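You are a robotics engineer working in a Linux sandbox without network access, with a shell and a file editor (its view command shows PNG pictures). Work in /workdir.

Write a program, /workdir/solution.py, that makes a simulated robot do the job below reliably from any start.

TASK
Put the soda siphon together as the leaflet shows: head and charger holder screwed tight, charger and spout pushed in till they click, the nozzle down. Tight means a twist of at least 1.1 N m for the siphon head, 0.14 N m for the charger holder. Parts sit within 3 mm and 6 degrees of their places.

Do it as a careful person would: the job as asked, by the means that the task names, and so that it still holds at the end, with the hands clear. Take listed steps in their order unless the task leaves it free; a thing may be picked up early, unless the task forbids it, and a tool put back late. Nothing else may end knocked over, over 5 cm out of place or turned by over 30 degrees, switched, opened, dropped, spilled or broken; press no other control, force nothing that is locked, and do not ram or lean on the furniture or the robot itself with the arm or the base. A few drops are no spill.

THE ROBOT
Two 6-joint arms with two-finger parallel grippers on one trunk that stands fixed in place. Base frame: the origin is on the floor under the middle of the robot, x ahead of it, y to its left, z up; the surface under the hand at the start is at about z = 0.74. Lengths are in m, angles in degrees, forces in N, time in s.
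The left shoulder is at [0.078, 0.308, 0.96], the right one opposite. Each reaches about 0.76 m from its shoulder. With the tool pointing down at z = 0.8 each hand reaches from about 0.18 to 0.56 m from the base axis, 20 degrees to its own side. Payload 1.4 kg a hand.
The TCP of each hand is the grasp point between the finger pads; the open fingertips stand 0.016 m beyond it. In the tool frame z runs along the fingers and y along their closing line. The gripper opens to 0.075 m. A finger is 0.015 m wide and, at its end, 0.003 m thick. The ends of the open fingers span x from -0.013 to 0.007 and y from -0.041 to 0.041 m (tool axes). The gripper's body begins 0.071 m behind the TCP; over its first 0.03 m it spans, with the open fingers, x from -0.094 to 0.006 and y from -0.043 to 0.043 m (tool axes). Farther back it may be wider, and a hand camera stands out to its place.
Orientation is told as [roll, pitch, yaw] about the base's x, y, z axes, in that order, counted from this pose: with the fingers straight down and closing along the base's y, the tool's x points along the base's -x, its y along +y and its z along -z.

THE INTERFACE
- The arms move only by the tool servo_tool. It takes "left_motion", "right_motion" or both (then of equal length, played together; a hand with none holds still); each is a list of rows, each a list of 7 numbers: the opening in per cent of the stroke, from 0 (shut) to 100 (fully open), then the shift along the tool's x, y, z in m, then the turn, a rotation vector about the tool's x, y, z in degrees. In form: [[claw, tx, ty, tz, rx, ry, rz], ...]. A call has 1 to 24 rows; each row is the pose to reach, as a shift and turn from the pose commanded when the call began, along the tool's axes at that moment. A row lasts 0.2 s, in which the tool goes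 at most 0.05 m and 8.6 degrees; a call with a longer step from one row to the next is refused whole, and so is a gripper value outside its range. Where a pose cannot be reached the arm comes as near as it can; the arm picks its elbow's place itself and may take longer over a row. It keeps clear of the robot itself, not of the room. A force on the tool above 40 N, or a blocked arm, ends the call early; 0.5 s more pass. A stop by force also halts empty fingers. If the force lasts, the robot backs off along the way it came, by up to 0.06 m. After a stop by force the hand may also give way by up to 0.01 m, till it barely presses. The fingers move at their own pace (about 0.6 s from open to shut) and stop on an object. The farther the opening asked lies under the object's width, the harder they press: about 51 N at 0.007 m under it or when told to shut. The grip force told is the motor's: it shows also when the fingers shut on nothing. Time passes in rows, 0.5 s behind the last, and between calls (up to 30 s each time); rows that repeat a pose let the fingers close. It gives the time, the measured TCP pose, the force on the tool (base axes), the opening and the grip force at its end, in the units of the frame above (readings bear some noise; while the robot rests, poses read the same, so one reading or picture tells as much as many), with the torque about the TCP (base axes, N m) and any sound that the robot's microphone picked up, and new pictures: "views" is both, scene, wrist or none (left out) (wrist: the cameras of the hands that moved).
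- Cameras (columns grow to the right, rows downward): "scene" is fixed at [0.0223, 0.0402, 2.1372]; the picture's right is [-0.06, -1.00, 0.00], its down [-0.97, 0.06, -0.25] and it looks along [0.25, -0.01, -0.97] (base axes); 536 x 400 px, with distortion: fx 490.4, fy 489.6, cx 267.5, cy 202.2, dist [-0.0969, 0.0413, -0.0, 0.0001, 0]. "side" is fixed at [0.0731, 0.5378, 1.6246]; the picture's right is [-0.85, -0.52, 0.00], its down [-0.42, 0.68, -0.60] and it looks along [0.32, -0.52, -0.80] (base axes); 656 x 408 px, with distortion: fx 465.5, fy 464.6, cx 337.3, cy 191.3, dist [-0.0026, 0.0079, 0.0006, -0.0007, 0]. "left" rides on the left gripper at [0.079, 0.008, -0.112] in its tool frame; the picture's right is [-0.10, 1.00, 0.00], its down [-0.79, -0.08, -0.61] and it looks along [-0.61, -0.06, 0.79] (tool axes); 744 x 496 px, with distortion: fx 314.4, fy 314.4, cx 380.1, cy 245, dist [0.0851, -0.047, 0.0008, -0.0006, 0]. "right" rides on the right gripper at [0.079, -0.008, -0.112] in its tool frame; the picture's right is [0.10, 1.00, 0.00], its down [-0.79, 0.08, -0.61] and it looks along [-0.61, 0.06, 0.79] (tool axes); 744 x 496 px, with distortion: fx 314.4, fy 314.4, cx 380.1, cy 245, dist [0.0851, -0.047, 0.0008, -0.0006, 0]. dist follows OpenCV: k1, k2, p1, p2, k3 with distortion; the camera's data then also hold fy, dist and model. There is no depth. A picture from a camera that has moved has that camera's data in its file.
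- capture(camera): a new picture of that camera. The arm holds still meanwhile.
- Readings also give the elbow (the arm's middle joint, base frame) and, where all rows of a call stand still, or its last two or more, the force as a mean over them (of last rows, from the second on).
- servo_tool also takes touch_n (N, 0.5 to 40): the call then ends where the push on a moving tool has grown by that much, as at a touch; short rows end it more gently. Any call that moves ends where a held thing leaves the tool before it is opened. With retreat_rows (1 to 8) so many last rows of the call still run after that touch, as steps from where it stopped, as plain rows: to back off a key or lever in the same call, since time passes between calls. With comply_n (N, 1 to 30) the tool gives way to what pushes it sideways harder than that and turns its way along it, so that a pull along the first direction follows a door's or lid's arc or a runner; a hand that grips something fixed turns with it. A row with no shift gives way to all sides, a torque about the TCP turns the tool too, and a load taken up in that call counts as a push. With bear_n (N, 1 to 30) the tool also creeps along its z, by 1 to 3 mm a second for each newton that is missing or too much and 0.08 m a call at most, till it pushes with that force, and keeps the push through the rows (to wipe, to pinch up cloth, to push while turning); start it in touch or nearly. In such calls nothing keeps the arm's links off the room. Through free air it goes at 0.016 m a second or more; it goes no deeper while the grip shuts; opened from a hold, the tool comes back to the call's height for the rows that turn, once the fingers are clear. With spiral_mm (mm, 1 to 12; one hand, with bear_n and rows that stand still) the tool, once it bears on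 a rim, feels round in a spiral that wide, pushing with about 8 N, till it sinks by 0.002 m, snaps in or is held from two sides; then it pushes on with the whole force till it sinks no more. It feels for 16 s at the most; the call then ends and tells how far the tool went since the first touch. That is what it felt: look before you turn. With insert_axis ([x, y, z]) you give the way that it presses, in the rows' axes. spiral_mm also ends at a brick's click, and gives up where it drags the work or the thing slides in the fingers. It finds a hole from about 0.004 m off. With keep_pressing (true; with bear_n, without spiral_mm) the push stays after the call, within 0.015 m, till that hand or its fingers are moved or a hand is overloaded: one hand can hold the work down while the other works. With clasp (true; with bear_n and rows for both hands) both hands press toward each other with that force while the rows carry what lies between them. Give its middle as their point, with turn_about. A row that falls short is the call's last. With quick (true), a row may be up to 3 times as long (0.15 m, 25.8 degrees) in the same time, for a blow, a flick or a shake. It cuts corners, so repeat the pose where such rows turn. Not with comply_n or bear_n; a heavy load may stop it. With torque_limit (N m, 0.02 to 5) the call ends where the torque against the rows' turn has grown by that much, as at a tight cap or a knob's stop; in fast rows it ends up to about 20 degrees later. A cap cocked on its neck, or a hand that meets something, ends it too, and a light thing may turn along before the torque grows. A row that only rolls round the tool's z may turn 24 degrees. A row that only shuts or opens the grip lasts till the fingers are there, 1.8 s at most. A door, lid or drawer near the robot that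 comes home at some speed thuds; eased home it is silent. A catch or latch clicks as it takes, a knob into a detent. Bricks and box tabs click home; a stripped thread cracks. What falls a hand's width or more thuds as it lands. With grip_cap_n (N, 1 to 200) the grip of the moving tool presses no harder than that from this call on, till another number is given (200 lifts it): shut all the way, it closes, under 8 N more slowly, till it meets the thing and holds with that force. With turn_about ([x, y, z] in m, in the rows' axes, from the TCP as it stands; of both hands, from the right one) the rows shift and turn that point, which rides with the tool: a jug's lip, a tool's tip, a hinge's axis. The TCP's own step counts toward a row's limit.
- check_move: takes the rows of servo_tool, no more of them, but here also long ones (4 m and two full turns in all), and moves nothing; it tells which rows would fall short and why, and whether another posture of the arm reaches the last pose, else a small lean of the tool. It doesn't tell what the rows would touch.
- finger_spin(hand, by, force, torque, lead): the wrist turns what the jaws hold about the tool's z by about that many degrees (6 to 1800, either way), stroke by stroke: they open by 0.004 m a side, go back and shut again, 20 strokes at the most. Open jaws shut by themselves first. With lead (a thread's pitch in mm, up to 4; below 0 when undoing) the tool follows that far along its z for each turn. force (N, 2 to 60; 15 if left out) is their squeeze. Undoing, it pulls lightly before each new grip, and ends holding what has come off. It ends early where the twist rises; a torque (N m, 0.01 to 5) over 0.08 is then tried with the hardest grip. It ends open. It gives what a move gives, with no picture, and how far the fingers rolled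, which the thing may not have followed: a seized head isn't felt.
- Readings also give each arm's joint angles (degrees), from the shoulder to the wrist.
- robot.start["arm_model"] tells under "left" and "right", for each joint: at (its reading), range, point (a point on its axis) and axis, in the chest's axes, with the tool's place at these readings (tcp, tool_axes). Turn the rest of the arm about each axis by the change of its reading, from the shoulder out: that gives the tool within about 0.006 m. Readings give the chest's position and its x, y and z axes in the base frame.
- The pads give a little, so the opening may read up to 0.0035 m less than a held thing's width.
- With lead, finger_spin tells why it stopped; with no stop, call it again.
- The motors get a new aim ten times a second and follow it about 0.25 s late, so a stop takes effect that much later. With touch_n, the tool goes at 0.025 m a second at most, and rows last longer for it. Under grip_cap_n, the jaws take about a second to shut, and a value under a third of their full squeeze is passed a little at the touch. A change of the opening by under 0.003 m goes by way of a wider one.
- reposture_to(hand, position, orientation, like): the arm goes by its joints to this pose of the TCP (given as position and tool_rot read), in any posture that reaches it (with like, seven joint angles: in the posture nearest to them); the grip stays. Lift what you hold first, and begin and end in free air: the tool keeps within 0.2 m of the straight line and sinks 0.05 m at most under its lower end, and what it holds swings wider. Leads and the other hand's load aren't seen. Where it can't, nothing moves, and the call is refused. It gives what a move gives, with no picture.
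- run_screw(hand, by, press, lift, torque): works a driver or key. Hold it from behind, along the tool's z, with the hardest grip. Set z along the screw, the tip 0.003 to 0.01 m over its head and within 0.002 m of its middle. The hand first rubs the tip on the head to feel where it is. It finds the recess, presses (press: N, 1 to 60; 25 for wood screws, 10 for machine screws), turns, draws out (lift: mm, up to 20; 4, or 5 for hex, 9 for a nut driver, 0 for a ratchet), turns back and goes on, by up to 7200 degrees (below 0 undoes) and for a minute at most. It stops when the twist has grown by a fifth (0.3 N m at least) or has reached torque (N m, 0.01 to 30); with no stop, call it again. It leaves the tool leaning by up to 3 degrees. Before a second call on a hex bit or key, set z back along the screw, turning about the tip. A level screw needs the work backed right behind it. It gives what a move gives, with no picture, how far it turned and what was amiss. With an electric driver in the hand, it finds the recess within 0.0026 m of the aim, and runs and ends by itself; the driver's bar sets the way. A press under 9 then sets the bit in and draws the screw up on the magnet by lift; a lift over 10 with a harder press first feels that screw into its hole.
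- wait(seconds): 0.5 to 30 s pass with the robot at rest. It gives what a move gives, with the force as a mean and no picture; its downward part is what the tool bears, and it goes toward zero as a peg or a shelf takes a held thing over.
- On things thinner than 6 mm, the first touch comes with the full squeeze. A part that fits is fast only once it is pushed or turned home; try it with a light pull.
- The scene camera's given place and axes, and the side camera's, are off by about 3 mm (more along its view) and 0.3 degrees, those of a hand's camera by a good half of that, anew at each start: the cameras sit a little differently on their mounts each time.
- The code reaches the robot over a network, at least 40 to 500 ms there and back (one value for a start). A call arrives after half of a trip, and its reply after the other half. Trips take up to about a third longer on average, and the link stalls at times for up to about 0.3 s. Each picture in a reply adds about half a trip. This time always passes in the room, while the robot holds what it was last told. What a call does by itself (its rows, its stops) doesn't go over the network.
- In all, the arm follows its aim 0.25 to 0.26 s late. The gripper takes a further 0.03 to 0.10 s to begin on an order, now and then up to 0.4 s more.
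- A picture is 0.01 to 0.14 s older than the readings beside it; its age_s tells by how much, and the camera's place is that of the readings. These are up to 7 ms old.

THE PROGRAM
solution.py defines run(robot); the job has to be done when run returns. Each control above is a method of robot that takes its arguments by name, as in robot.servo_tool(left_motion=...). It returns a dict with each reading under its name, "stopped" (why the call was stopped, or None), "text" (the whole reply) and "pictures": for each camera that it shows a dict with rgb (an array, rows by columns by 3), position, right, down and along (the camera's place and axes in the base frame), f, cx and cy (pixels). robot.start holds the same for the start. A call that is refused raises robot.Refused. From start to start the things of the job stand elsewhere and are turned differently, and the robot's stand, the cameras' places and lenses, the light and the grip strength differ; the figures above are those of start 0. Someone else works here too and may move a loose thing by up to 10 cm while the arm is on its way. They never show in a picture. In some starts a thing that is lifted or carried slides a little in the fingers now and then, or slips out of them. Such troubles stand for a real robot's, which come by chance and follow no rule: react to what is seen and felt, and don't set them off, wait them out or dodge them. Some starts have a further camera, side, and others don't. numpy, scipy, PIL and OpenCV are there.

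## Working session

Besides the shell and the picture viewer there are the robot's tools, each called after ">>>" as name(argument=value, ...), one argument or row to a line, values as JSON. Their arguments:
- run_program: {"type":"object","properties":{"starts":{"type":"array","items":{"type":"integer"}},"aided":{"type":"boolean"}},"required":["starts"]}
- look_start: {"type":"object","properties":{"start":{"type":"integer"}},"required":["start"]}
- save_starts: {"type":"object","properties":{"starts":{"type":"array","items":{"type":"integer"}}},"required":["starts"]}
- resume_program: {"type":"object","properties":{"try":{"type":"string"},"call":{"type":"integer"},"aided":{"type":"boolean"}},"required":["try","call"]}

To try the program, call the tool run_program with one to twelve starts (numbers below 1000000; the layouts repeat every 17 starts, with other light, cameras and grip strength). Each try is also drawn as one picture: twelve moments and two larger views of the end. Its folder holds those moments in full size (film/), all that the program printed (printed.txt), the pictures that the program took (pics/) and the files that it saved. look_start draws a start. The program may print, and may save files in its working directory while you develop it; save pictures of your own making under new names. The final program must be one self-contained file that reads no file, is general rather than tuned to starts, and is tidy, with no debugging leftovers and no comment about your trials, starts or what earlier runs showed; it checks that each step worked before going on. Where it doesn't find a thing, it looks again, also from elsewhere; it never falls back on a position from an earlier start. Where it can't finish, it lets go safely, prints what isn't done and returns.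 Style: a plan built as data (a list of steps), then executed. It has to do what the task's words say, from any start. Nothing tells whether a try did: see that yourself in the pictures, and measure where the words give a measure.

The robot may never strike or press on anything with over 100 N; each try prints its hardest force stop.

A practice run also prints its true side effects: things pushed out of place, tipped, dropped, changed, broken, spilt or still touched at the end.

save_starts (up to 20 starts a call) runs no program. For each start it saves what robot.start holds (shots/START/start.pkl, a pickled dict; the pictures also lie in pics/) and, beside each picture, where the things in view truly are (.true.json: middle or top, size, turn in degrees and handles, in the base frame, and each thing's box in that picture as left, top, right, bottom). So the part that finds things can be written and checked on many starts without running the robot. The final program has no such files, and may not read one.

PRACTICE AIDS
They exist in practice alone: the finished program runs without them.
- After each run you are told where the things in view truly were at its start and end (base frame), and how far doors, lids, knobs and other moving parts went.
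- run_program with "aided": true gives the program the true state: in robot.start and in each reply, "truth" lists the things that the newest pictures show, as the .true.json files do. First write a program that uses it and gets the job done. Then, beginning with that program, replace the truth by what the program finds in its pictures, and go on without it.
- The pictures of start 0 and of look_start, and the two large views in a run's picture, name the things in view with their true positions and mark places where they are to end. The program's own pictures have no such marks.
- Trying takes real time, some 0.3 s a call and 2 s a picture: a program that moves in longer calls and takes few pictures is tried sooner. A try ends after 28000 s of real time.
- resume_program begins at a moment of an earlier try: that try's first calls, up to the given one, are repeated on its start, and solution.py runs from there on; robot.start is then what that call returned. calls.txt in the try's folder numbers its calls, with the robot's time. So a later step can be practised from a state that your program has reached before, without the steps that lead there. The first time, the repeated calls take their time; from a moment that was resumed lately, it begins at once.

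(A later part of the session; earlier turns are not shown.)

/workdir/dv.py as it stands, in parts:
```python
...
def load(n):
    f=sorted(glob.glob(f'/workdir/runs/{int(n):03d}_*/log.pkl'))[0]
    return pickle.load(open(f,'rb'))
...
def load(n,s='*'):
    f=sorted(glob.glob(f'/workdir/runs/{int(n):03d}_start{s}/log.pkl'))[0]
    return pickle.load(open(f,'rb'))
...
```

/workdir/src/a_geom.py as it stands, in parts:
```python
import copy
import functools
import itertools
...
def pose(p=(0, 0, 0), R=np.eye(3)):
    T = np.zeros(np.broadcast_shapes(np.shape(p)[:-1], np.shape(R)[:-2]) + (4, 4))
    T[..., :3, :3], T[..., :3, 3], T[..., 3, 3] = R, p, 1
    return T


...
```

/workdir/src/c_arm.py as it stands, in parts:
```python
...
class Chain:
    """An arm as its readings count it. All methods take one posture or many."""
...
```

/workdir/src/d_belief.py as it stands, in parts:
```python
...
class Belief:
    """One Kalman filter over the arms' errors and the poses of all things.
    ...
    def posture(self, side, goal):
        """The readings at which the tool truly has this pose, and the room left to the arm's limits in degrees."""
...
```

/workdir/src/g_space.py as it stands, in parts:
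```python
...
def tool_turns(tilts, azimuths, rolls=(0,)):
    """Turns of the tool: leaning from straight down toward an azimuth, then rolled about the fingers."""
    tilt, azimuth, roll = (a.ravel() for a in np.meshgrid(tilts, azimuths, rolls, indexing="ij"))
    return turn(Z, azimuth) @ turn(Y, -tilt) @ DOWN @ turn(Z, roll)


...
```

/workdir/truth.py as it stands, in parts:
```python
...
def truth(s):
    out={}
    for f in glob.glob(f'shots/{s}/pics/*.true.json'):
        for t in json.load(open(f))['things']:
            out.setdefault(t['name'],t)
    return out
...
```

```bash
cd /workdir && cat src/f_find.py src/g_space.py src/h_motion.py
```

```text
# ---------------------------------------------------------------- finding the things

BENCH = ((0.13, 0.64), (-0.58, 0.48))
LYING = turn(Y, 86)
# name: its colour, the middle of that colour in the thing (mm), half its width (mm), turns to try (degrees)
MARKS = {
    "bottle": ("red", (0, 0, 70), 30, [0]),
    "gasket": ("orange", (0, 0, 4), 14, [0]),
    "foot": ("black", (0, 0, 10), 40, [0]),
    "block": ("wood", (0, 0, 28), 45, range(0, 180, 20)),
    "tube": ("blue", (0, 0, 148), 11, range(0, 360, 15)),
    "sleeve": ("white top", (0, 0, 56), 17, [0]),
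    "holder": ("black", (0, 0, 40), 16, [0]),
    "charger": ("gold", (0, 0, 38), 10, [0]),
    "head": ("gold", (52, 0, 50), 9, range(0, 360, 20)),
    "spout": ("black", (-18, 0, 0), 10, range(0, 360, 20)),
}
ENOUGH = {"bottle": 0.4, "gasket": 0.4, "foot": 0.35, "block": 0.35, "tube": 0.3, "sleeve": 0.35, "holder": 0.4,
          "charger": 0.35, "head": 0.3, "spout": 0.3, "left": 0.3, "right": 0.3}


def resting_poses(name):
    """The ways a thing may rest, as poses over the point (0, 0) of the table, with how far each may be off."""
    turns = MARKS[name][3]
    free = np.ptp(turns) / len(turns)
    if name == "tube":
        ways = [(pose((0, 0, 4 * MM), LYING), spread((60, 60, 0.7), (0.5, 0.5, free))),
                (pose((0, 0, 8 * MM), turn(Y, 21)), spread((60, 60, 5), (6, 6, 6)))]
    elif name == "spout":
        ways = [(pose((0, 0, 47.4 * MM)), spread((60, 60, 1.5), (3, 2, free)))]
    else:
        ways = [(np.eye(4), spread((60, 60, 0.1), (0.1, 0.1, free)))]
    return [(pose((0, 0, TABLE), turn(Z, yaw)) @ T, cov) for T, cov in ways for yaw in turns]


def patches_of(view, camera, scene, colour, height, size, count):
    """Places at this height over the table where the picture shows an unexplained patch of a colour."""
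    cell = 3 * MM
    grid = np.stack(np.meshgrid(*(np.arange(*span, cell) for span in BENCH), [height]), -1)[:, :, 0]
    seen = apply(inverse(camera), grid)
    uv = view.lens.pixels(seen)
    level = sample(view.colour(colour), uv) * view.lens.inside(uv)
    lit = level > 0.1
    depth, surface, _ = cast(scene, unit(seen[lit]))
    level[lit] *= (depth > norm(seen[lit]) - 15 * MM) & (np.array(PALETTE)[surface] != colour)
    scale = size * MM / cell
    level = cv2.morphologyEx(level, cv2.MORPH_CLOSE, np.ones((2 * int(min(scale, 5)) + 1,) * 2))
    blob = cv2.GaussianBlur(level, (0, 0), 0.6 * scale) - 0.9 * cv2.GaussianBlur(level, (0, 0), 1.8 * scale)
    peaks = (blob >= cv2.dilate(blob, np.ones((2 * int(scale) + 1,) * 2))) & (blob > 0.1)
    return grid[peaks][np.argsort(-blob[peaks])[:count]]


class Eyes:
    """Keeps the belief in step with the hand cameras' pictures."""

    def __init__(self, belief, widths, grey):
        self.belief, self.widths, self.grey = belief, widths, grey

    def view(self, side, picture):
        return View(side, picture, self.grey[side])

    def learn_grey(self, side, shots):
        """The table's colour in this camera: the middle of the brighter half of the table's middle."""
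        grid = np.stack(np.meshgrid(np.linspace(0.2, 0.46, 40), np.linspace(-0.3, 0.2, 60), [TABLE]), -1).reshape(-1, 3)
        colours = []
        for camera, picture in shots:
            lens = Lens(picture)
            uv = lens.pixels(apply(inverse(camera), grid))
            u, v = uv[lens.inside(uv) & (uv[:, 1] < 200)].astype(int).T
            colours.append(picture["rgb"][v, u])
        colours = np.vstack(colours).astype(float) + 1
        shade = colours / colours.mean(1, keepdims=True)
        self.grey[side] = np.median(shade, 0) * np.percentile(colours.mean(1), 60)

    def match(self, view, name, belief=None):
        belief = belief or self.belief
        scene = scenery(belief, self.widths, view.camera)
        shape, _ = scene.pop(name)
        prior, J = belief.relative(name, view.camera)
        match = Match(view, shape, prior, J @ belief.P @ J.T, list(scene.values()))
        match.name, match.J = name, J
        return match

    def accept(self, match):
        self.belief.update(match.J, *match.evidence())

    def track(self, view, name):
        """Refines a known thing. True if it is seen, False if it should show but does not, else None."""
        match = self.match(view, name)
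        if not match.find() or match.outline.share < 0.25:
            return None
        plain = match.outline.share > 0.6 and match.blur() < 20
        match.polish()
        self.note(view, match)
        if match.support > ENOUGH[name] and match.outline.share > 0.2 and norm(match.z) < 5.5:
            self.accept(match)
            return True
        return False if plain else None

    def note(self, view, match):
        pass

    def candidates(self, view, name, near=None):
        """The best fit for each likely place of a thing that rests on the table, best first."""
        colour, mark, size, _ = MARKS[name]
        belief = self.belief.copy()
        belief.forget(name)
        camera, scene = belief.pose(view.camera), list(scenery(belief, self.widths, view.camera).values())
        found = []
        for height, ways in itertools.groupby(resting_poses(name), lambda w: round(apply(w[0], np.array(mark) * MM)[2], 3)):
            ways = list(ways)
            for place in patches_of(view, camera, scene, colour, height, size, 3):
                if near is not None and norm((place - near)[:2]) > 0.17:
                    continue
                trials = []
                for T, cov in ways:
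                    belief.put(name, shifted(T, place - apply(T, np.array(mark) * MM)), cov)
                    match = self.match(view, name, belief)
                    match.start = belief.local[name], cov
                    if match.draw() and match.outline.share > 0.45:
                        reach = int(4 + (0.5 * size + 3) * MM * view.lens.f[0] / norm(place - origin(camera)))
                        match.scan(reach, bends=len(ways) == 1)
                        trials.append(match)
                trials = sorted(trials, key=lambda m: -m.support)[:3]
                for match in trials:
                    if match.draw():
                        match.scan(5)
                    match.polish()
                trials = [m for m in trials if m.support > 0 and m.outline.share > 0.45]
                found += sorted(trials, key=lambda m: -m.support)[:1]
        return sorted(found, key=lambda m: -m.support)

    def adopt(self, match):
        self.belief.put(match.name, *match.start)
        self.accept(match)

    def track_all(self, view, names=None):
        """Refines the known things, the surest to be told first; returns what was told of each."""
        return {name: self.track(view, name) for name in MARKS
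                if name in self.belief.local and (names is None or name in names)}

    def track_fingers(self, view):
        """The fingers show where the camera sits on its hand."""
        return self.track(view, view.side)


class Shot:
    """A picture with the postures that it was taken in."""

    def __init__(self, eyes, side, picture):
        self.side, self.picture = side, picture
        self.q, self.heading = dict(eyes.belief.q), dict(eyes.belief.heading)

    def recall(self, eyes):
        for side in SIDES:
            eyes.belief.moved(side, self.q[side])
        eyes.belief.heading = dict(self.heading)
        return eyes.view(self.side, self.picture)


def find_leaflet(eyes, shots):
    """Tries all places of the leaning sheet for a border that is white inside and not outside."""
    share, zero = np.linspace(0.02, 0.98, 30), np.zeros(30)
    border = [(np.c_[zero + out, (share - 0.5) * 420], 1) for out in (5, 295)]
    border += [(np.c_[share * 300, zero + y], 1) for y in (-205, 205)]
    border += [(np.c_[zero + out, (share - 0.5) * 420], -1) for out in (-8, 308)]
    border += [(np.c_[share * 300, zero + y], -1) for y in (-218, 218)]
    up, across = np.vstack([b[0] for b in border]).T
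    points, signs = np.c_[up * 0.543, across, up * 0.84] * MM, np.repeat([b[1] for b in border], 30)
    x, y, yaw = (a.ravel() for a in np.meshgrid(np.arange(0.46, 0.66, 0.007), np.arange(-0.22, 0.22, 0.008), [-3, 0, 3]))
    poses, score = pose(np.c_[x, y, 0 * x + TABLE], turn(Z, yaw)), 0
    for shot in shots:
        view = shot.recall(eyes)
        uv = view.lens.pixels(apply(inverse(eyes.belief.pose(view.camera)) @ poses, points))
        white = cv2.GaussianBlur(view.colour("paper"), (0, 0), 1.5)
        score = score + (sample(white, uv) * view.lens.inside(uv)) @ signs
    eyes.belief.put("leaflet", poses[score.argmax()], spread(0, 0))


def find_in_shots(eyes, shots, name):
    """Adopts the place of a thing that most of the pictures agree on."""
    best = None
    for shot in shots:
        for match in eyes.candidates(shot.recall(eyes), name)[:1]:
            if match.support < ENOUGH[name]:
                continue
            trial = Eyes(eyes.belief.copy(), eyes.widths, eyes.grey)
            trial.adopt(match)
            votes = [trial.track(other.recall(trial), name) for other in shots if other is not shot]
            merit = match.support - ENOUGH[name] + 0.1 * votes.count(True) - 0.15 * votes.count(False)
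            if merit > (best[0] if best else 0):
                best = merit, trial.belief
        if best and best[0] > 0.3:
            break
    if best:
        vars(eyes.belief).update(vars(best[1]))
    return bool(best)


def read_survey(eyes, shots):
    """Finds the things, and the arms' errors with them, from pictures of the whole table."""
    belief, now = eyes.belief, Shot(eyes, None, None)
    for side in SIDES:
        eyes.learn_grey(side, [(belief.arm_at(side, s.q[side])[0] @ MOUNTS[side], s.picture)
                               for s in shots if s.side == side])
    for shot in shots:
        view = shot.recall(eyes)
        eyes.track_fingers(view)
        eyes.track_all(view)
        for name in ("bottle", "gasket", "foot", "block"):
            if name not in belief.local:
                for match in eyes.candidates(view, name)[:1]:
                    if match.support > ENOUGH[name] + 0.15 and match.outline.share > 0.7:
                        eyes.adopt(match)
    belief.P = belief.first_doubt.copy()
    for name in belief.things():
        belief.loosen(name, spread((8, 8, 0.1), (0.1, 0.1, 3)))
    for side in SIDES:
        for name in (side + " offset", side + " base"):
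            belief.P[belief.slot[name], belief.slot[name]] *= 0.25
    for shot in shots:
        view = shot.recall(eyes)
        eyes.track_fingers(view)
        eyes.track_all(view)
    find_leaflet(eyes, shots)
    for name in ("bottle", "gasket", "foot", "block", "spout", "tube", "head", "charger", "holder", "sleeve"):
        if name not in belief.local:
            find_in_shots(eyes, shots, name)
    for side in SIDES:
        belief.moved(side, now.q[side])
    belief.heading = now.heading


# ---------------------------------------------------------------- keeping clear

# Balls (x, y, z, radius) in mm that fill a finger, with y counted from its inner face, and the rest of the hand.
FINGER_BALLS = np.array([
    (-4, 1.3, 14.5, 1.6), (4, 1.3, 14.5, 1.6), (-8.5, 2, 8, 2.2), (3, 2.4, 8, 2.5), (-13.5, 2.5, 0, 2.7), (-5, 3, 0, 3),
    (2, 3.3, 0, 3.3), (-19, 3, -9, 3.2), (-9, 3.8, -9, 4), (1, 4.4, -9, 4.5), (-26, 4, -20, 4.5), (-13, 5, -20, 5.3),
    (-1, 6.5, -20, 6.5), (-36, 5, -33, 5.3), (-20, 7, -33, 7.2), (-3, 9, -33, 9), (-55, 7, -51, 7.5), (-38, 8, -48, 8.5),
    (-22, 10, -48, 10), (-5, 13, -48, 12), (-84, 13, -65, 10), (-62, 13, -63, 11), (-36, 13, -61, 12), (-6, 14, -61, 12)])
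BODY_BALLS = np.array([(x, y, -67, 8) for x in (-6, -30) for y in (-24, -8, 8, 24)]
                      + [(x, y, -89, 20) for x in (-16, -44, -74) for y in (-25, 0, 25)]
                      + [(-44, 0, -118, 33), (-44, 0, -150, 35), (15, 0, -125, 13), (48, 0, -125, 13)])
HAND_BALLS = 2 * len(FINGER_BALLS) + len(BODY_BALLS) + 1
PLATE = Shape(Hull(box((-150, 150), (-430, 430), (845, 895)), "hand"))
SURROUNDINGS = Shape(*(Hull(box((-500, 300), (side * near, side * 1200), (-100, top)), "none")
                       for side in (-1, 1) for near, top in ((465, 60), (550, 130))),
                     *(Hull(box((-20, 300), (side * 480, side * 1200), (0, 270)), "none") for side in (-1, 1)),
                     Hull(box((190, 400), (-1200, 1200), (-100, 1000)), "none"))


def hand_balls(side, width):
    finger = FINGER_BALLS + [0, width / 2 / MM, 0, 0]
    return np.vstack([finger, finger * [1, -1, 1, 1], BODY_BALLS, (87, 8 * OUTWARD[side], -122, 23)]) * MM


def robot_balls(belief, side, q, width, load=None):
    """Centres and radii of balls that fill an arm in these postures: the hand, its load, then the links."""
    T, joints = belief.arm_at(side, q)
    balls = hand_balls(side, width)
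    if load is not None:
        shape, local = load
        balls = np.vstack([balls, np.c_[apply(local, shape.filling[:, :3]), shape.filling[:, 3]]])
    wrist = apply(T, WRIST)
    motor = wrist + unit(joints[..., 4, :] - wrist) * 50 * MM
    line = lambda a, b, n: [joints[..., a, :] + s * (joints[..., b, :] - joints[..., a, :]) for s in np.arange(n) / n]
    links = np.stack([wrist, motor, (motor + joints[..., 3, :]) / 2] + line(3, 2, 6) + line(2, 1, 5), -2)
    radii = np.r_[balls[:, 3], np.array([36, 38, 38, 42] + [36] * 5 + [50] + [40] * 4) * MM]
    return np.concatenate([apply(T, balls[:, :3]), links], -2), radii


class Room:
    """The clearances of one arm, with a given opening and load, from everything else."""
    FAR = 0.05

    def __init__(self, belief, widths, side, width=None, load=None, without=()):
        self.belief, self.side, self.width = belief, side, widths[side] if width is None else width
        carried = {s: next((n for n in belief.things() if belief.parent[n] == s), None) for s in SIDES}
        loads = {s: (SHAPES[n], belief.local[n]) if n and n not in without else None for s, n in carried.items()}
        self.load = load or loads[side]
        self.shapes = {n: (SHAPES[n], belief.pose(n)) for n in belief.things()
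                       if n not in without and n not in carried.values()}
        self.shapes["plate"] = PLATE, np.eye(4)
        if "leaflet" in belief.local:
            self.shapes["surroundings"] = SURROUNDINGS, pose(origin(belief.pose("leaflet")))
        other = OTHER[side]
        self.other = robot_balls(belief, other, belief.q[other], widths[other], loads[other])
        self.names = list(self.shapes) + ["table", "arm"]

    def gaps(self, q, loaded=True):
        """For each posture, the gap to each of self.names; at most FAR."""
        centres, radii = robot_balls(self.belief, self.side, np.atleast_2d(q), self.width, self.load if loaded else None)
        gaps = [shape.gap(T, centres, radii, self.FAR).min(1) for shape, T in self.shapes.values()]
        gaps.append((centres[..., 2] - radii).min(1) - TABLE)
        theirs, sizes = self.other
        square = dot(centres, centres)[..., None] + dot(theirs, theirs) - 2 * centres @ theirs.T
        gaps.append((np.sqrt(np.maximum(square, 0)) - sizes - radii[:, None]).min((1, 2)))
        return np.minimum(np.transpose(gaps), self.FAR)

    def needs(self, usual, **special):
        """Gaps to keep, in mm: the usual one, or a special one from things named."""
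        return np.array([special.get(name, usual + 8 * (name in ("arm", "plate"))) for name in self.names]) * MM

    def spare(self, q, needs, loaded=True):
        return (self.gaps(q, loaded) - needs).min(1)


def joint_line(a, b, degrees=2.0):
    count = int(np.degrees(norm((b - a) * [1, 1, 1, 0.6, 0.6, 0.4])) / degrees) + 1
    return a + np.arange(1, count + 1)[:, None] / count * (b - a)


def effort(a, b):
    return np.degrees(norm((b - a) * [1, 1, 1, 0.6, 0.6, 0.4]))


def tool_turns(tilts, azimuths, rolls=(0,)):
    """Turns of the tool: leaning from straight down toward an azimuth, then rolled about the fingers."""
    tilt, azimuth, roll = (a.ravel() for a in np.meshgrid(tilts, azimuths, rolls, indexing="ij"))
    return turn(Z, azimuth) @ turn(Y, -tilt) @ DOWN @ turn(Z, roll)


def route(room, start, goal):
    """Postures that lead clear from one posture to another, or None."""
    belief, side = room.belief, room.side
    ends = belief.arm_at(side, np.array([start, goal]))[0]

    def stations(q, T):
        shifts = [Z * up for up in (0.04, 0.08, 0.13, 0.19)] + [-T[:3, 2] * back + Z * up for back in (0.05, 0.1)
                                                                for up in (0, 0.06)]
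        postures, room_left = belief.posture(side, shifted(T, np.array(shifts)))
        raised = q + np.radians([(0, -12, 0, 0, 0, 0), (0, 0, -18, 0, 0, 0), (0, -20, -10, 10, 0, 0)])
        return [q, *postures[room_left > 1], *np.clip(raised, *(belief.chains[side].limits + [0.03, -0.03]).T)]

    places = np.array([(x, y * OUTWARD[side], z) for x in (0.26, 0.38) for y in (0.12, 0.25, 0.38) for z in (1.0, 1.1)])
    hubs, room_left = belief.posture(side, pose(places[:, None], tool_turns([10, 40], [0])).reshape(-1, 4, 4))
    nodes = np.array([start, goal, *stations(start, ends[0])[1:], *stations(goal, ends[1])[1:], *hubs[room_left > 1]])
    at_ends = room.gaps(np.array([start, goal]))
    for margin in (22, 12, 5):
        full = room.needs(margin)
        needs = lambda q: np.minimum(full, np.min(at_ends[:, None] - 1.5 * MM + 0.3 * MM * np.array(
            [effort(q, start), effort(q, goal)])[..., None], 0))
        usable = (room.gaps(nodes) >= needs(nodes)).all(1)
        cost = np.where(usable & usable[:, None], effort(nodes, nodes[:, None]) + 6, 0)
        cleared = set()
        for _ in range(120):
            before = dijkstra(cost, indices=0, return_predecessors=True)[1]
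            if before[1] < 0:
                break
            chain = [1]
            while chain[0]:
                chain.insert(0, before[chain[0]])
            for a, b in set(zip(chain, chain[1:])) - cleared:
                line = joint_line(nodes[a], nodes[b])
                if (room.gaps(line) < needs(line)).any():
                    cost[a, b] = cost[b, a] = 0
                    break
                cleared.add((a, b))
            else:
                return nodes[chain[1:]]
    return None


# ---------------------------------------------------------------- moving

STROKE = 0.075
# The joints stick: each trails its command by about this much in the direction that it last moved.
DEAD_BAND = np.radians([0.18, 0.85, 0.7, 0.65, 0.55, 0.6])


class Trouble(Exception):
    """A step did not go as planned."""


class Rig:
    """The robot with what is known of it, and its moves in true poses."""

    def __init__(self, robot):
        self.robot = robot
        self.chains = {side: Chain(robot.start, side) for side in SIDES}
        self.belief, self.widths = Belief(self.chains), {}
        self.eyes = Eyes(self.belief, self.widths, {})
        self.claw = {side: 100.0 for side in SIDES}
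        self.band = {side: DEAD_BAND.copy() for side in SIDES}
        self.slack = {side: np.zeros(6) for side in SIDES}
        self.take(robot.start)

    def take(self, reply):
        self.reply = reply
        for side in SIDES:
            self.belief.moved(side, self.chains[side].read(reply))
            self.widths[side] = reply[side + "_width"]

    def call(self, name, **arguments):
        reply = getattr(self.robot, name)(**arguments)
        if "clock" in reply:
            self.take(reply)
        return reply

    def picture(self, side):
        return self.call("capture", camera=side)["pictures"][side]

    def room(self, side, **options):
        return Room(self.belief, self.widths, side, **options)

    def force(self, side):
        return np.array(self.reply[side + "_force"], float)

    def commands(self, side, path, pace):
        """Joint commands, one to a row, that take the arm along a path of postures in spite of its sticking."""
        chain, band = self.chains[side], self.band[side]
        last, slack, rows = self.belief.q[side], self.slack[side], []
        for corner in path:
            change = corner - last
            wanted = np.where(np.abs(change) > np.radians(0.03), np.sign(change) * band, slack)
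            dense = chain.frames(last + np.linspace(0, 1, 9)[:, None] * change)[0]
            steps = twist_to(dense[:-1], dense[1:])
            size = 8 * max(norm(steps[:, :3]).max() / 0.04, np.degrees(norm(steps[:, 3:]).max()) / 7)
            count = int(max(size, effort(last, corner) / 8) / pace) + 1
            part = last + np.arange(1, count + 1)[:, None] / count * change + wanted
            first = twist_to(*chain.frames(np.array([last + slack, part[0]]))[0])
            if norm(first[:3]) > 0.047 or np.degrees(norm(first[3:])) > 8.1:
                rows.append((last + slack + part[0]) / 2)
            rows += list(part)
            last, slack = corner, wanted
        return np.array(rows)

    def rows(self, side, commands, claw):
        now, *poses = self.chains[side].frames(np.vstack([self.belief.q[side] + self.slack[side], commands]))[0]
        steps = inverse(now) @ np.array(poses)
        return np.c_[np.full(len(steps), claw), origin(steps), np.degrees(rot_log(axes(steps)))].tolist()

    def follow(self, side, path, pace=0.8, free=True, rest=1, **options):
        """Runs along a path of postures. In free air the joints' lag is learnt anew from the readings."""
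        path = np.atleast_2d(path)
        before, slack, band = self.belief.q[side], self.slack[side], self.band[side]
        commands = self.commands(side, path, pace)
        commands = np.vstack([commands] + [commands[-1]] * rest)
        for i in range(0, len(commands), 24):
            reply = self.call("servo_tool", **{side + "_motion": self.rows(side, commands[i:i + 24], self.claw[side])},
                              **options)
            self.slack[side] = commands[i:i + 24][-1] - self.belief.q[side]
            if reply["stopped"] or "out of reach" in reply["text"]:
                self.slack[side] = np.sign(self.slack[side]) * band
                return reply
        if free:
            lag, aim = self.slack[side], np.sign(commands[-1] - path[-1])
            went = self.belief.q[side] - (path[-2] if len(path) > 1 else before)
            moved = went * aim > np.radians(0.1)
            if len(path) == 1:
                turned = moved & (slack * aim < -0.9 * band)
                trust = 0.5 / (1 + effort(before, path[-1]) / 5)
                band += turned * trust * np.clip((lag - slack) * aim / 2 - band, -0.01, 0.01)
                np.clip(band, 0.3 * DEAD_BAND, 1.8 * DEAD_BAND, out=band)
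            self.slack[side] = np.where(moved, aim * band, np.clip(lag, -1.6 * band, 1.6 * band))
        return reply

    def miss(self, side, goal, point=(0, 0, 0)):
        """How far a point of the tool is from where it would be at the goal, and the tool's turn, in mm and degrees."""
        now = self.belief.pose(side)
        return norm(apply(goal, point) - apply(now, point)) / MM, np.degrees(norm(twist_to(now, goal)[3:]))

    def line(self, side, goal, step=0.03):
        """Postures on the straight way of the tool to a pose."""
        now = self.belief.pose(side)
        twist = twist_to(now, goal)
        count = int(max(norm(twist[:3]) / step, np.degrees(norm(twist[3:])) / 15)) + 1
        path, room = self.belief.posture(side, nudged(now, twist * np.arange(1, count + 1)[:, None] / count))
        if room.min() < -1.5:
            raise Trouble(f"the {side} hand cannot reach its goal")
        return path

    def go(self, side, goal, mm=None, pace=0.5, point=(0, 0, 0), **options):
        """Straight to a pose; with mm, until the tool is that near."""
        reply = self.follow(side, self.line(side, goal), pace, **options)
        for _ in range(4 if mm else 0):
            distance, angle = self.miss(side, goal, point)
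            if reply["stopped"] or distance > 20 or (distance < mm and angle < max(0.6, mm * 0.7)):
                break
            reply = self.follow(side, self.line(side, goal), pace, **options)
        return reply

    def travel(self, side, goal, pace=0.8):
        """Through free air to a posture."""
        for _ in range(3):
            path = route(self.room(side), self.belief.q[side], goal)
            if path is None:
                break
            for i, corner in enumerate(path, 1):
                reply = self.follow(side, corner, pace, rest=int(i == len(path)))
                if reply["stopped"] or effort(self.belief.q[side], corner) > 4:
                    break
            else:
                return
        raise Trouble(f"the {side} arm finds no free way")

    def grip(self, side, width, **options):
        """Sets the opening; 0 shuts the fingers on what is between them."""
        self.claw[side] = float(np.clip(width / STROKE * 100, 0, 100))
        return self.call("servo_tool", **{side + "_motion": [[self.claw[side], 0, 0, 0, 0, 0, 0]] * 2}, **options)
```

```bash
cd /workdir && cat lib.py t3.py t4.py t5.py dv.py explib.py main_b.py truth.py; rm -f db.pkl db2.pkl; df -h . | tail -1
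```

```text
import os; os.environ['OMP_NUM_THREADS']='1'; os.environ['OPENBLAS_NUM_THREADS']='1'
import glob,pickle,time
for _f in sorted(glob.glob('/workdir/src/[a-y]_*.py')): exec(compile(open(_f).read(),_f,'exec'))
from dv import *
np.set_printoptions(precision=2,suppress=True,linewidth=200)
cv2.setNumThreads(1)
NAMES={'siphon foot':'foot','siphon bottle':'bottle','neck sleeve':'sleeve','riser tube':'tube','head gasket':'gasket','siphon head':'head','siphon spout':'spout','soda charger':'charger','charger holder':'holder','drying block':'block','leaflet':'leaflet'}
from lib import *
import sys
def tpos(things):
    return {NAMES[t['name']]:t for t in things if t['name'] in NAMES}
def shots(s,run=6):
    st,log=load(run,s); ch={h:Chain(st,h) for h in SIDES}
    out=[]
    for n,t,k,o in log:
        for h,p in o.get('pictures',{}).items():
            if h in SIDES: out.append((h,p,{g:ch[g].read(o) for g in SIDES},o))
    T={}
    for o in [st]+[l[3] for l in log]: T.update(tpos(o.get('truth',[])))
    return st,ch,out,T
if __name__=='__main__':
  for s in map(int,sys.argv[1:]):
    st,ch,S,T=shots(s); b=Belief(ch); W={h:0.075 for h in SIDES}; e=Eyes(b,W)
    for h in SIDES: e.learn_grey(h,[(b.arm_at(h,q[h])[0]@MOUNTS[h],p) for g,p,q,o in S if g==h])
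    print('==',s,e.grey)
    for i,(h,p,q,o) in enumerate(S):
        for g in SIDES: b.moved(g,q[g])
        v=e.view(h,p); line=''; t0=time.time()
        for n in MARKS:
            for m in e.candidates(v,n)[:2]:
                c=apply(b.pose(v.camera)@m.pose(),SHAPES[n].centre); d=norm(c[:2]-T[n]['centre'][:2])
                line+=f" {n[:4]}{'+' if d<0.07 else '-'}{m.support:.2f}"
        print(i,h[0],f'{time.time()-t0:.1f}s',line)
from t3 import *
def centre(b,n):
    T=b.pose(n); c={'head':(19.5e-3,12.8e-3,.034),'spout':(-.0155,0,-.0095),'leaflet':(.085,0,.13)}.get(n,SHAPES[n].centre); return apply(T,np.array(c))
def report(b,T):
    ns=[n for n in b.things() if n in T]; A=np.array([centre(b,n)[:2] for n in ns]); B=np.array([T[n]['centre'][:2] for n in ns]); w=np.array([n not in('leaflet','tube','spout') for n in ns])
    for _ in range(3):
        a,bb=A[w]-A[w].mean(0),B[w]-B[w].mean(0); th=np.arctan2((a[:,0]*bb[:,1]-a[:,1]*bb[:,0]).sum(),(a*bb).sum()); R=np.array([[np.cos(th),-np.sin(th)],[np.sin(th),np.cos(th)]])
        E=norm((A-A[w].mean(0))@R.T+B[w].mean(0)-B)*1000; w=w&(E<max(5,2*np.median(E[w])))
    return f"shift {(B[w].mean(0)-A[w].mean(0))*1000} {np.degrees(th):.1f} "+' '.join(f'{n[:4]} {e:.1f}' for n,e in zip(ns,E))+' MISSING '*(len(b.things())<11)+' '.join(n for n in SHAPES if n not in b.local)
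def survey(s,run=6):
    st,ch,S,T=shots(s,run); b=Belief(ch); W={h:0.075 for h in SIDES}; e=Eyes(b,W,{}); sh=[]
    for h,p,q,o in S:
        for g in SIDES: b.moved(g,q[g])
        sh.append(Shot(e,h,p))
    read_survey(e,sh); return e,sh,T
if __name__=='__main__':
  for s in map(int,sys.argv[1:]):
    t0=time.time(); e,sh,T=survey(s); print(s,f'{time.time()-t0:.0f}s',report(e.belief,T))
from t4 import *
e,sh,T=survey(3); b=e.belief
print({n:len(s.filling) for n,s in SHAPES.items()})
for side in SIDES:
  r=Room(b,e.widths,side); t=time.time(); print(dict(zip(r.names,(r.gaps(b.q[side])[0]*1000).round().tolist())))
  for n in ('gasket','holder','sleeve'):
    q,room=b.posture(side,pose(origin(b.pose(n))+Z*0.09,tool_turns([0,20],range(0,360,15)))); t=time.time(); sp=r.spare(q,r.needs(10)); sp[room<3]=-1; t1=time.time()
    if sp.max()>0: p=route(r,b.q[side],q[sp.argmax()]); print(n,(sp>0).sum(),t1-t,time.time()-t1,None if p is None else np.degrees(p))
import pickle,glob,numpy as np,cv2
def load(n):
    f=sorted(glob.glob(f'/workdir/runs/{int(n):03d}_*/log.pkl'))[0]
    return pickle.load(open(f,'rb'))
def pics(n,cams=('left','right')):
    st,log=load(n); out=[]
    for name,tag,kw,o in log:
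        for c,p in o.get('pictures',{}).items():
            if c in cams: out.append((c,p,o,tag))
    return out
def sheet(ims,cols,name):
    ims=list(ims); H=max(i.shape[0] for i in ims); W=max(i.shape[1] for i in ims)
    ims=[np.pad(i,((0,H-i.shape[0]),(0,W-i.shape[1]),(0,0))) for i in ims]
    while len(ims)%cols: ims.append(np.zeros_like(ims[0]))
    cv2.imwrite(name,np.vstack([np.hstack(ims[i:i+cols]) for i in range(0,len(ims),cols)])[...,::-1])
def crop(im,cx,cy,w,h,s=2,flip=True):
    x=int(np.clip(cx-w/2,0,im.shape[1]-w)); y=int(np.clip(cy-h/2,0,im.shape[0]-h))
    c=cv2.resize(im[y:y+h,x:x+w],None,fx=s,fy=s,interpolation=cv2.INTER_CUBIC)
    return np.ascontiguousarray(c[::-1,::-1]) if flip else c
def load(n,s='*'):
    f=sorted(glob.glob(f'/workdir/runs/{int(n):03d}_start{s}/log.pkl'))[0]
    return pickle.load(open(f,'rb'))
def grid(im,x0,y0,w,h,s,step=20,gamma=0.6):
    c=cv2.resize((255*(im[y0:y0+h,x0:x0+w]/255.)**gamma).astype(np.uint8),None,fx=s,fy=s,interpolation=cv2.INTER_CUBIC)
    for x in range((x0+step-1)//step*step,x0+w,step):
        for y in range((y0+step-1)//step*step,y0+h,step):
            cv2.circle(c,(int((x-x0+.5)*s),int((y-y0+.5)*s)),1,(255,0,0),-1)
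        cv2.putText(c,str(x),(int((x-x0+.5)*s)-12,10),0,0.38,(0,0,255),1)
    for y in range((y0+step-1)//step*step,y0+h,step): cv2.putText(c,str(y),(0,int((y-y0+.5)*s)+4),0,0.38,(0,0,255),1)
    return c
import numpy as np, cv2, pickle, time, os
from scipy.spatial.transform import Rotation as Rot
R0=np.diag([-1.,1,-1])
def rpy(r,p,y): return Rot.from_euler('xyz',[r,p,y],degrees=True).as_matrix()@R0
def to_rpy(R): return Rot.from_matrix(R@R0).as_euler('xyz',degrees=True)
class Bot:
    def __init__(s,robot):
        s.r=robot; s.last=robot.start; s.claw={'left':100.,'right':100.}; s.log=[]
    def pose(s,h): return np.array(s.last[h+'_position']), rpy(*s.last[h+'_tool_rot'])
    def call(s,name,tag='',**kw):
        out=getattr(s.r,name)(**kw)
        if 'left_position' in out: s.last=out
        s.log.append((name,tag,kw,out)); return out
    def rel(s,h,dp,dr=(0,0,0),claw=None,step=0.035,rstep=7.,hold=0,tag='',**kw):
        """shift/turn in tool axes"""
        if claw is not None: s.claw[h]=claw
        dp=np.array(dp,float); dr=np.array(dr,float)
        n=max(1,int(np.ceil(max(np.linalg.norm(dp)/step,np.linalg.norm(dr)/rstep))))
        if n+hold>24:
            s.rel(h,dp/2,dr/2,step=step,rstep=rstep)
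            return s.rel(h,Rot.from_rotvec(dr/2,degrees=True).inv().apply(dp/2),dr/2,step=step,rstep=rstep,hold=hold,tag=tag,**kw)
        rows=[[s.claw[h]]+list(dp*i/n)+list(dr*i/n) for i in range(1,n+1)]
        rows+=[rows[-1]]*hold
        return s.call('servo_tool',tag,**{h+'_motion':[[float(x) for x in r] for r in rows]},**kw)
    def go(s,h,p,R=None,**kw):
        p0,Rc=s.pose(h)
        if R is None: R=Rc
        return s.rel(h,Rc.T@(np.array(p)-p0),Rot.from_matrix(Rc.T@R).as_rotvec(degrees=True),**kw)
    def show(s,h,t=''):
        l=s.last; print(t,'t',l['clock'],l[h+'_position'],l[h+'_tool_rot'],'F',l[h+'_force'],'T',l[h+'_ft_torque'],'w',l[h+'_width'],l[h+'_grip_force'],'q',l[h+'_joint angles'],l['stopped'])
    def save(s,name='log.pkl'):
        pickle.dump((dict(s.r.start),s.log),open(name,'wb'))
def run(robot):
    b=Bot(robot)
    for h,sg in (('right',-1),('left',1)):
        for x,y,z,tilt,yaw in [(0.25,0.32,0.99,0,0),(0.38,0.33,0.99,12,0),(0.38,0.17,0.99,15,30),(0.26,0.13,0.99,0,10),(0.27,0.30,0.99,0,0)]:
            R=Rot.from_euler('z',-sg*yaw,degrees=True).as_matrix()@rpy(0,-tilt,0)
            b.go(h,[x,sg*y,z],R,hold=2,views='wrist' if x!=0.27 else 'none',tag='survey'); b.show(h)
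    b.save()
import json,glob,pickle,numpy as np
def truth(s):
    out={}
    for f in glob.glob(f'shots/{s}/pics/*.true.json'):
        for t in json.load(open(f))['things']:
            out.setdefault(t['name'],t)
    return out
if __name__=='__main__':
  import sys
  for s in range(17):
    d=pickle.load(open(f'shots/{s}/start.pkl','rb'))
    t=truth(s)
    print('==',s,'L',d['left_position'],'R',d['right_position'],'chest',d['chest position'],'scene',d['pictures']['scene']['position'],d['pictures']['scene']['f'],'side' in d['pictures'], d['pictures']['right']['f'],d['pictures']['right']['rgb'].shape)
    for n in ['siphon foot','siphon bottle','neck sleeve','riser tube','head gasket','siphon head','siphon spout','soda charger','charger holder','drying block']:
        if n in t: print('   ',n.ljust(15),t[n]['centre'],t[n]['yaw'],t[n]['tilt'],t[n]['size'],t[n]['foot_top_z'])
/dev/vda        252G  2.3G   79G   3% /
```

View /workdir/start0/pics/000_side.png

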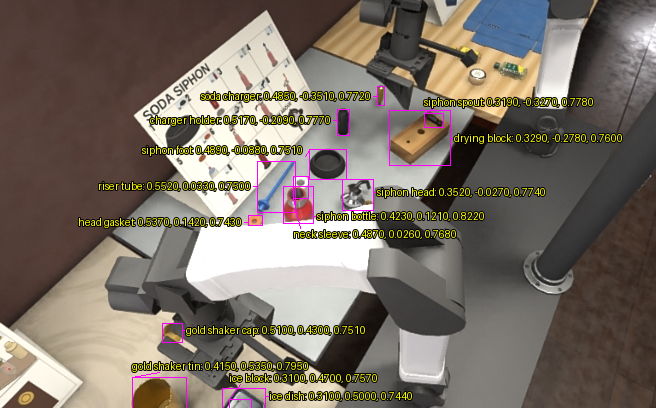

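```bash
cd /workdir && ls runs/006_start3 runs/006_start3/film | head -40; head -20 runs/006_start3/calls.txt; python3 - <<'E'
from lib import *
st,log=load(6,3)
o=log[1][3]
print({k:v for k,v in o.items() if k not in('pictures','truth')})
print(o['truth'][0])
print([k for k in st])
E
python3 t5.py
```

```text
runs/006_start3:
calls.txt
film
film.png
log.pkl
pics
printed.txt
solution.py

runs/006_start3/film:
00_0s.png
01_0s.png
02_7s.png
03_7s.png
04_7s.png
05_14s.png
06_14s.png
07_20s.png
08_20s.png
09_20s.png
10_22s.png
11_22s.png
1 2.6 s servo_tool
2 4.6 s servo_tool
3 6.8 s servo_tool
4 8.8 s servo_tool
5 11.1 s servo_tool
6 13.8 s servo_tool
7 15.7 s servo_tool
8 17.9 s servo_tool
9 20.0 s servo_tool
10 22.2 s servo_tool
{'stopped': None, 'text': "clock: 4.6\nleft_position: [0.265, 0.0699, 0.9895]\nleft_tool_rot: [0.1, -0.4, -0.5]\nleft_force: [0.2, -0.4, -0.1]\nleft_mean force: [0.25, 0.3, 0.38]\nleft_ft_torque: [-0.04, 0.02, -0.03]\nleft_width: 0.0751\nleft_grip_force: 0.1\nleft_joint angles: [42.9, 14.6, 0.0, 85.8, 79.4, 90.3, 42.4]\nleft_elbow: [0.1244, 0.2383, 1.2156]\nright_position: [0.3729, -0.3285, 0.9902]\nright_tool_rot: [-0.7, -11.8, 0.1]\nright_force: [-6.6, 2.5, -2.0]\nright_mean force: [-5.02, 1.08, -2.35]\nright_ft_torque: [-0.04, 0.09, -0.03]\nright_width: 0.0752\nright_grip_force: 0.0\nright_joint angles: [-4.7, 7.8, 0.0, 93.0, 67.3, 89.7, -4.7]\nright_elbow: [0.1138, -0.3036, 1.2254]\nright joints allow a turn about the tool's z of: [130.0, -110.0]\nchest position: [-0.0002, -0.0, 0.9597]\nchest axes: [[1.0, 0.0, 0.0], [0.0, 1.0, 0.0], [0.0, 0.0, 1.0]]", 'clock': 4.6, 'left_position': [0.265, 0.0699, 0.9895], 'left_tool_rot': [0.1, -0.4, -0.5], 'left_force': [0.2, -0.4, -0.1], 'left_mean force': [0.25, 0.3, 0.38], 'left_ft_torque': [-0.04, 0.02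, -0.03], 'left_width': 0.0751, 'left_grip_force': 0.1, 'left_joint angles': [42.9, 14.6, 0.0, 85.8, 79.4, 90.3, 42.4], 'left_elbow': [0.1244, 0.2383, 1.2156], 'right_position': [0.3729, -0.3285, 0.9902], 'right_tool_rot': [-0.7, -11.8, 0.1], 'right_force': [-6.6, 2.5, -2.0], 'right_mean force': [-5.02, 1.08, -2.35], 'right_ft_torque': [-0.04, 0.09, -0.03], 'right_width': 0.0752, 'right_grip_force': 0.0, 'right_joint angles': [-4.7, 7.8, 0.0, 93.0, 67.3, 89.7, -4.7], 'right_elbow': [0.1138, -0.3036, 1.2254], "right joints allow a turn about the tool's z of": [130.0, -110.0], 'chest position': [-0.0002, -0.0, 0.9597], 'chest axes': [[1.0, 0.0, 0.0], [0.0, 1.0, 0.0], [0.0, 0.0, 1.0]]}
{'name': 'siphon foot', 'centre': [0.407, -0.029, 0.751], 'size': [0.09, 0.09, 0.022], 'yaw': 5.0, 'tilt': 0, 'foot_top_z': [0.74, 0.762]}
['stopped', 'text', 'clock', 'left_position', 'left_tool_rot', 'left_force', 'left_ft_torque', 'left_width', 'left_grip_force', 'left_joint angles', 'left_elbow', 'right_position', 'right_tool_rot', 'right_force', 'right_ft_torque', 'right_width', 'right_grip_force', 'right_joint angles', 'right_elbow', 'chest position', 'chest axes', 'truth', 'pictures', 'arm_model']
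{'foot': 23, 'bottle': 37, 'sleeve': 27, 'tube': 37, 'gasket': 22, 'head': 154, 'spout': 50, 'charger': 27, 'holder': 28, 'block': 8, 'leaflet': 6}
{'foot': 50.0, 'bottle': 50.0, 'sleeve': 50.0, 'tube': 50.0, 'gasket': 50.0, 'head': 50.0, 'spout': 50.0, 'charger': 50.0, 'holder': 50.0, 'block': 50.0, 'leaflet': 50.0, 'plate': 50.0, 'surroundings': 50.0, 'table': 50.0, 'arm': 50.0}
gasket 31 0.00825810432434082 0.013998746871948242 [[ 17.56  24.35 110.97  45.11  89.68  16.21]]
sleeve 27 0.008785724639892578 0.013994932174682617 [[28.63 36.32 91.56 52.35 89.48 27.28]]
{'foot': 50.0, 'bottle': 50.0, 'sleeve': 50.0, 'tube': 50.0, 'gasket': 50.0, 'head': 50.0, 'spout': 50.0, 'charger': 50.0, 'holder': 50.0, 'block': 50.0, 'leaflet': 50.0, 'plate': 50.0, 'surroundings': 50.0, 'table': 50.0, 'arm': 50.0}
holder 31 0.00829458236694336 0.024181842803955078 [[ 8.52 11.41 86.42 70.01 90.55  7.49]
 [19.01 43.33 79.01 55.4  88.85 33.08]]
```

```bash
cd /workdir && sed -i 's/^PLATE = .*/PLATE = Shape(Hull(box((-150, 162), (-440, 440), (798, 857)), "hand"))/' src/g_space.py && sed -i 's/^import functools/import dataclasses\nimport functools/' src/a_geom.py && cat > t6.py <<'E'
from lib import *
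from truth import truth
st=pickle.load(open('shots/0/start.pkl','rb')); ch={h:Chain(st,h) for h in SIDES}; b=Belief(ch)
for z in (0.76,0.9,0.96,1.0,1.03,1.05,1.07):
  print('z',z)
  ys=np.arange(-0.12,0.13,0.04)
  for x in np.arange(0.22,0.5,0.04):
    line=f'{x:.2f} '
    for y in ys:
        best=99
        for t in (0,5,10,15,20,30,40):
            q,room=b.posture('right',pose((x,y,z),tool_turns([t],range(0,360,15))))
            if room.max()>3: best=t;break
        line+=f'{best:3d}'
    print(line)
E
python3 t6.py | paste - - - - - - - - | sed 's/\t/ | /g' | cut -c1-220; python3 -c "
from truth import *
for s in range(17):
    t=truth(s)
    print(s,' '.join(f\"{n.split()[-1][:4]}({t[n]['centre'][0]*100:.0f},{t[n]['centre'][1]*100:.0f})\" if n in t else '?' for n in ['siphon foot','siphon bottle','neck sleeve','riser tube','head gasket','siphon head','siphon spout','soda charger','charger holder','drying block']), t['riser tube']['tilt'] if 'riser tube' in t else '')
"
```

```text
z 0.76 | 0.22   0  0  0  0  0  0  0 | 0.26   0  0  0  0  0  0  0 | 0.30   0  0  0  0  0  0  0 | 0.34   0  0  0  0  0  0  0 | 0.38   0  0  0  0  0  0  0 | 0.42   0  0  0  0  0  0 20 | 0.46   0  0  0  0  0 20 30
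0.50   0  0  0  0 20 30 30 | z 0.9 | 0.22   0  0  0  0  0  0  0 | 0.26   0  0  0  0  0  0  0 | 0.30   0  0  0  0  0  0  0 | 0.34   0  0  0  0  0  0  0 | 0.38   0  0  0  0  0  0 20 | 0.42   0  0  0  0  0 20 30
0.46   0  0  0  0 20 30 30 | 0.50   0  0  0 20 30 40 40 | z 0.96 | 0.22   0  0  0  0  0  0  0 | 0.26   0  0  0  0  0  0 15 | 0.30   0  0  0  0  0  0 15 | 0.34   0  0  0  0  0 15 20 | 0.38   0  0  0  0 15 20 30
0.42   0  0  0 15 20 30 30 | 0.46   0  0 15 20 30 30 40 | 0.50  15 20 30 30 40 40 99 | z 1.0 | 0.22   0  0  0  0  0 10 15 | 0.26   0  0  0  0  0 15 20 | 0.30   0  0  0  0 10 15 20 | 0.34   0  0  0 10 15 20 30
0.38   0  0 10 15 20 30 30 | 0.42  10 10 15 20 30 30 40 | 0.46  15 15 20 30 30 40 40 | 0.50  20 30 30 30 40 40 99 | z 1.03 | 0.22   5  5  5 10 10 15 20 | 0.26   5  5 10 10 15 20 30 | 0.30   5 10 10 15 15 20 30
0.34  10 10 10 15 20 30 30 | 0.38  10 15 15 20 30 30 40 | 0.42  15 15 20 30 30 40 40 | 0.46  20 20 30 30 40 40 99 | 0.50  30 30 30 40 40 99 99 | z 1.05 | 0.22  10 10 10 15 15 20 30 | 0.26  10 10 10 15 15 20 30
0.30  10 10 15 15 20 30 30 | 0.34  10 15 15 20 20 30 40 | 0.38  15 15 20 20 30 30 40 | 0.42  20 20 30 30 30 40 99 | 0.46  20 30 30 40 40 99 99 | 0.50  30 30 40 40 99 99 99 | z 1.07 | 0.22  15 15 15 15 20 20 30
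0.26  15 15 15 20 20 30 30 | 0.30  15 15 15 20 30 30 40 | 0.34  15 20 20 20 30 30 40 | 0.38  20 20 20 30 30 40 40 | 0.42  20 30 30 30 40 40 99 | 0.46  30 30 30 40 40 99 99 | 0.50  30 40 40 40 99 99 99 | 
0 foot(49,-9) bott(42,12) slee(49,3) tube(55,3) gask(54,14) head(35,-3) spou(32,-33) char(48,-35) hold(52,-21) bloc(33,-28) 86
1 foot(40,6) bott(34,20) slee(32,-5) tube(37,-16) gask(36,32) head(47,-16) spou(35,-23) char(38,-5) hold(49,-28) bloc(35,-18) 21
2 foot(39,5) bott(31,-6) slee(28,-14) tube(26,-26) gask(33,19) head(58,-43) spou(45,-26) char(43,-10) hold(36,-34) bloc(42,-22) 86
3 foot(41,-3) bott(27,3) slee(37,11) tube(22,-10) gask(34,20) head(35,-27) spou(24,-32) char(44,-34) hold(44,-14) bloc(23,-27) 86
4 foot(36,-2) bott(48,12) slee(26,-6) tube(51,-47) gask(28,13) head(46,-20) spou(35,-30) char(35,-11) hold(23,-27) bloc(35,-25) 86
5 foot(41,3) bott(53,12) slee(36,-15) tube(27,-19) gask(29,15) head(28,-2) spou(34,-32) char(31,-14) hold(26,-38) bloc(34,-27) 86
6 foot(46,3) bott(42,17) slee(28,14) tube(28,-6) gask(48,33) head(34,-35) spou(43,-19) char(49,-27) hold(50,-12) bloc(42,-14) 86
7 foot(49,24) bott(42,11) slee(24,14) tube(28,-6) gask(25,3) head(39,-1) spou(34,-27) char(42,-14) hold(25,-19) bloc(34,-22) 86
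8 foot(46,-15) bott(50,15) slee(41,2) tube(30,-10) gask(37,9) head(44,-29) spou(32,-38) char(48,-41) hold(32,-21) bloc(30,-34) 86
9 foot(35,-9) bott(43,23) slee(36,6) tube(47,7) gask(45,1) head(50,-13) spou(39,-32) char(49,-41) hold(33,-42) bloc(39,-27) 86
10 foot(36,8) bott(49,14) slee(40,19) tube(50,4) gask(44,30) head(47,-12) spou(36,-19) char(44,-29) hold(53,-21) bloc(34,-14) 86
11 foot(22,-10) bott(21,13) slee(32,-7) tube(43,-11) gask(34,18) head(42,-34) spou(22,-31) char(33,-37) hold(26,-46) bloc(24,-26) 86
12 foot(37,6) bott(32,28) slee(42,17) tube(22,-17) gask(21,27) head(40,-14) spou(28,-18) char(25,1) hold(30,-31) bloc(28,-13) 86
13 foot(27,-5) bott(33,10) slee(25,9) tube(42,-1) gask(43,-11) head(42,-40) spou(33,-28) char(20,-30) hold(18,-24) bloc(30,-24) 86
14 foot(41,5) bott(49,18) slee(31,-2) tube(52,-2) gask(41,25) head(47,-22) spou(34,-27) char(46,-41) hold(39,-34) bloc(35,-22) 86
15 foot(40,11) bott(28,8) slee(20,6) tube(36,-4) gask(21,17) head(44,-22) spou(29,-22) char(25,-28) hold(24,-1) bloc(29,-17) 86
16 foot(34,19) bott(39,-17) slee(39,-8) tube(49,0) gask(33,-7) head(46,-32) spou(36,-36) char(30,-16) hold(56,-34) bloc(35,-31) 86
```

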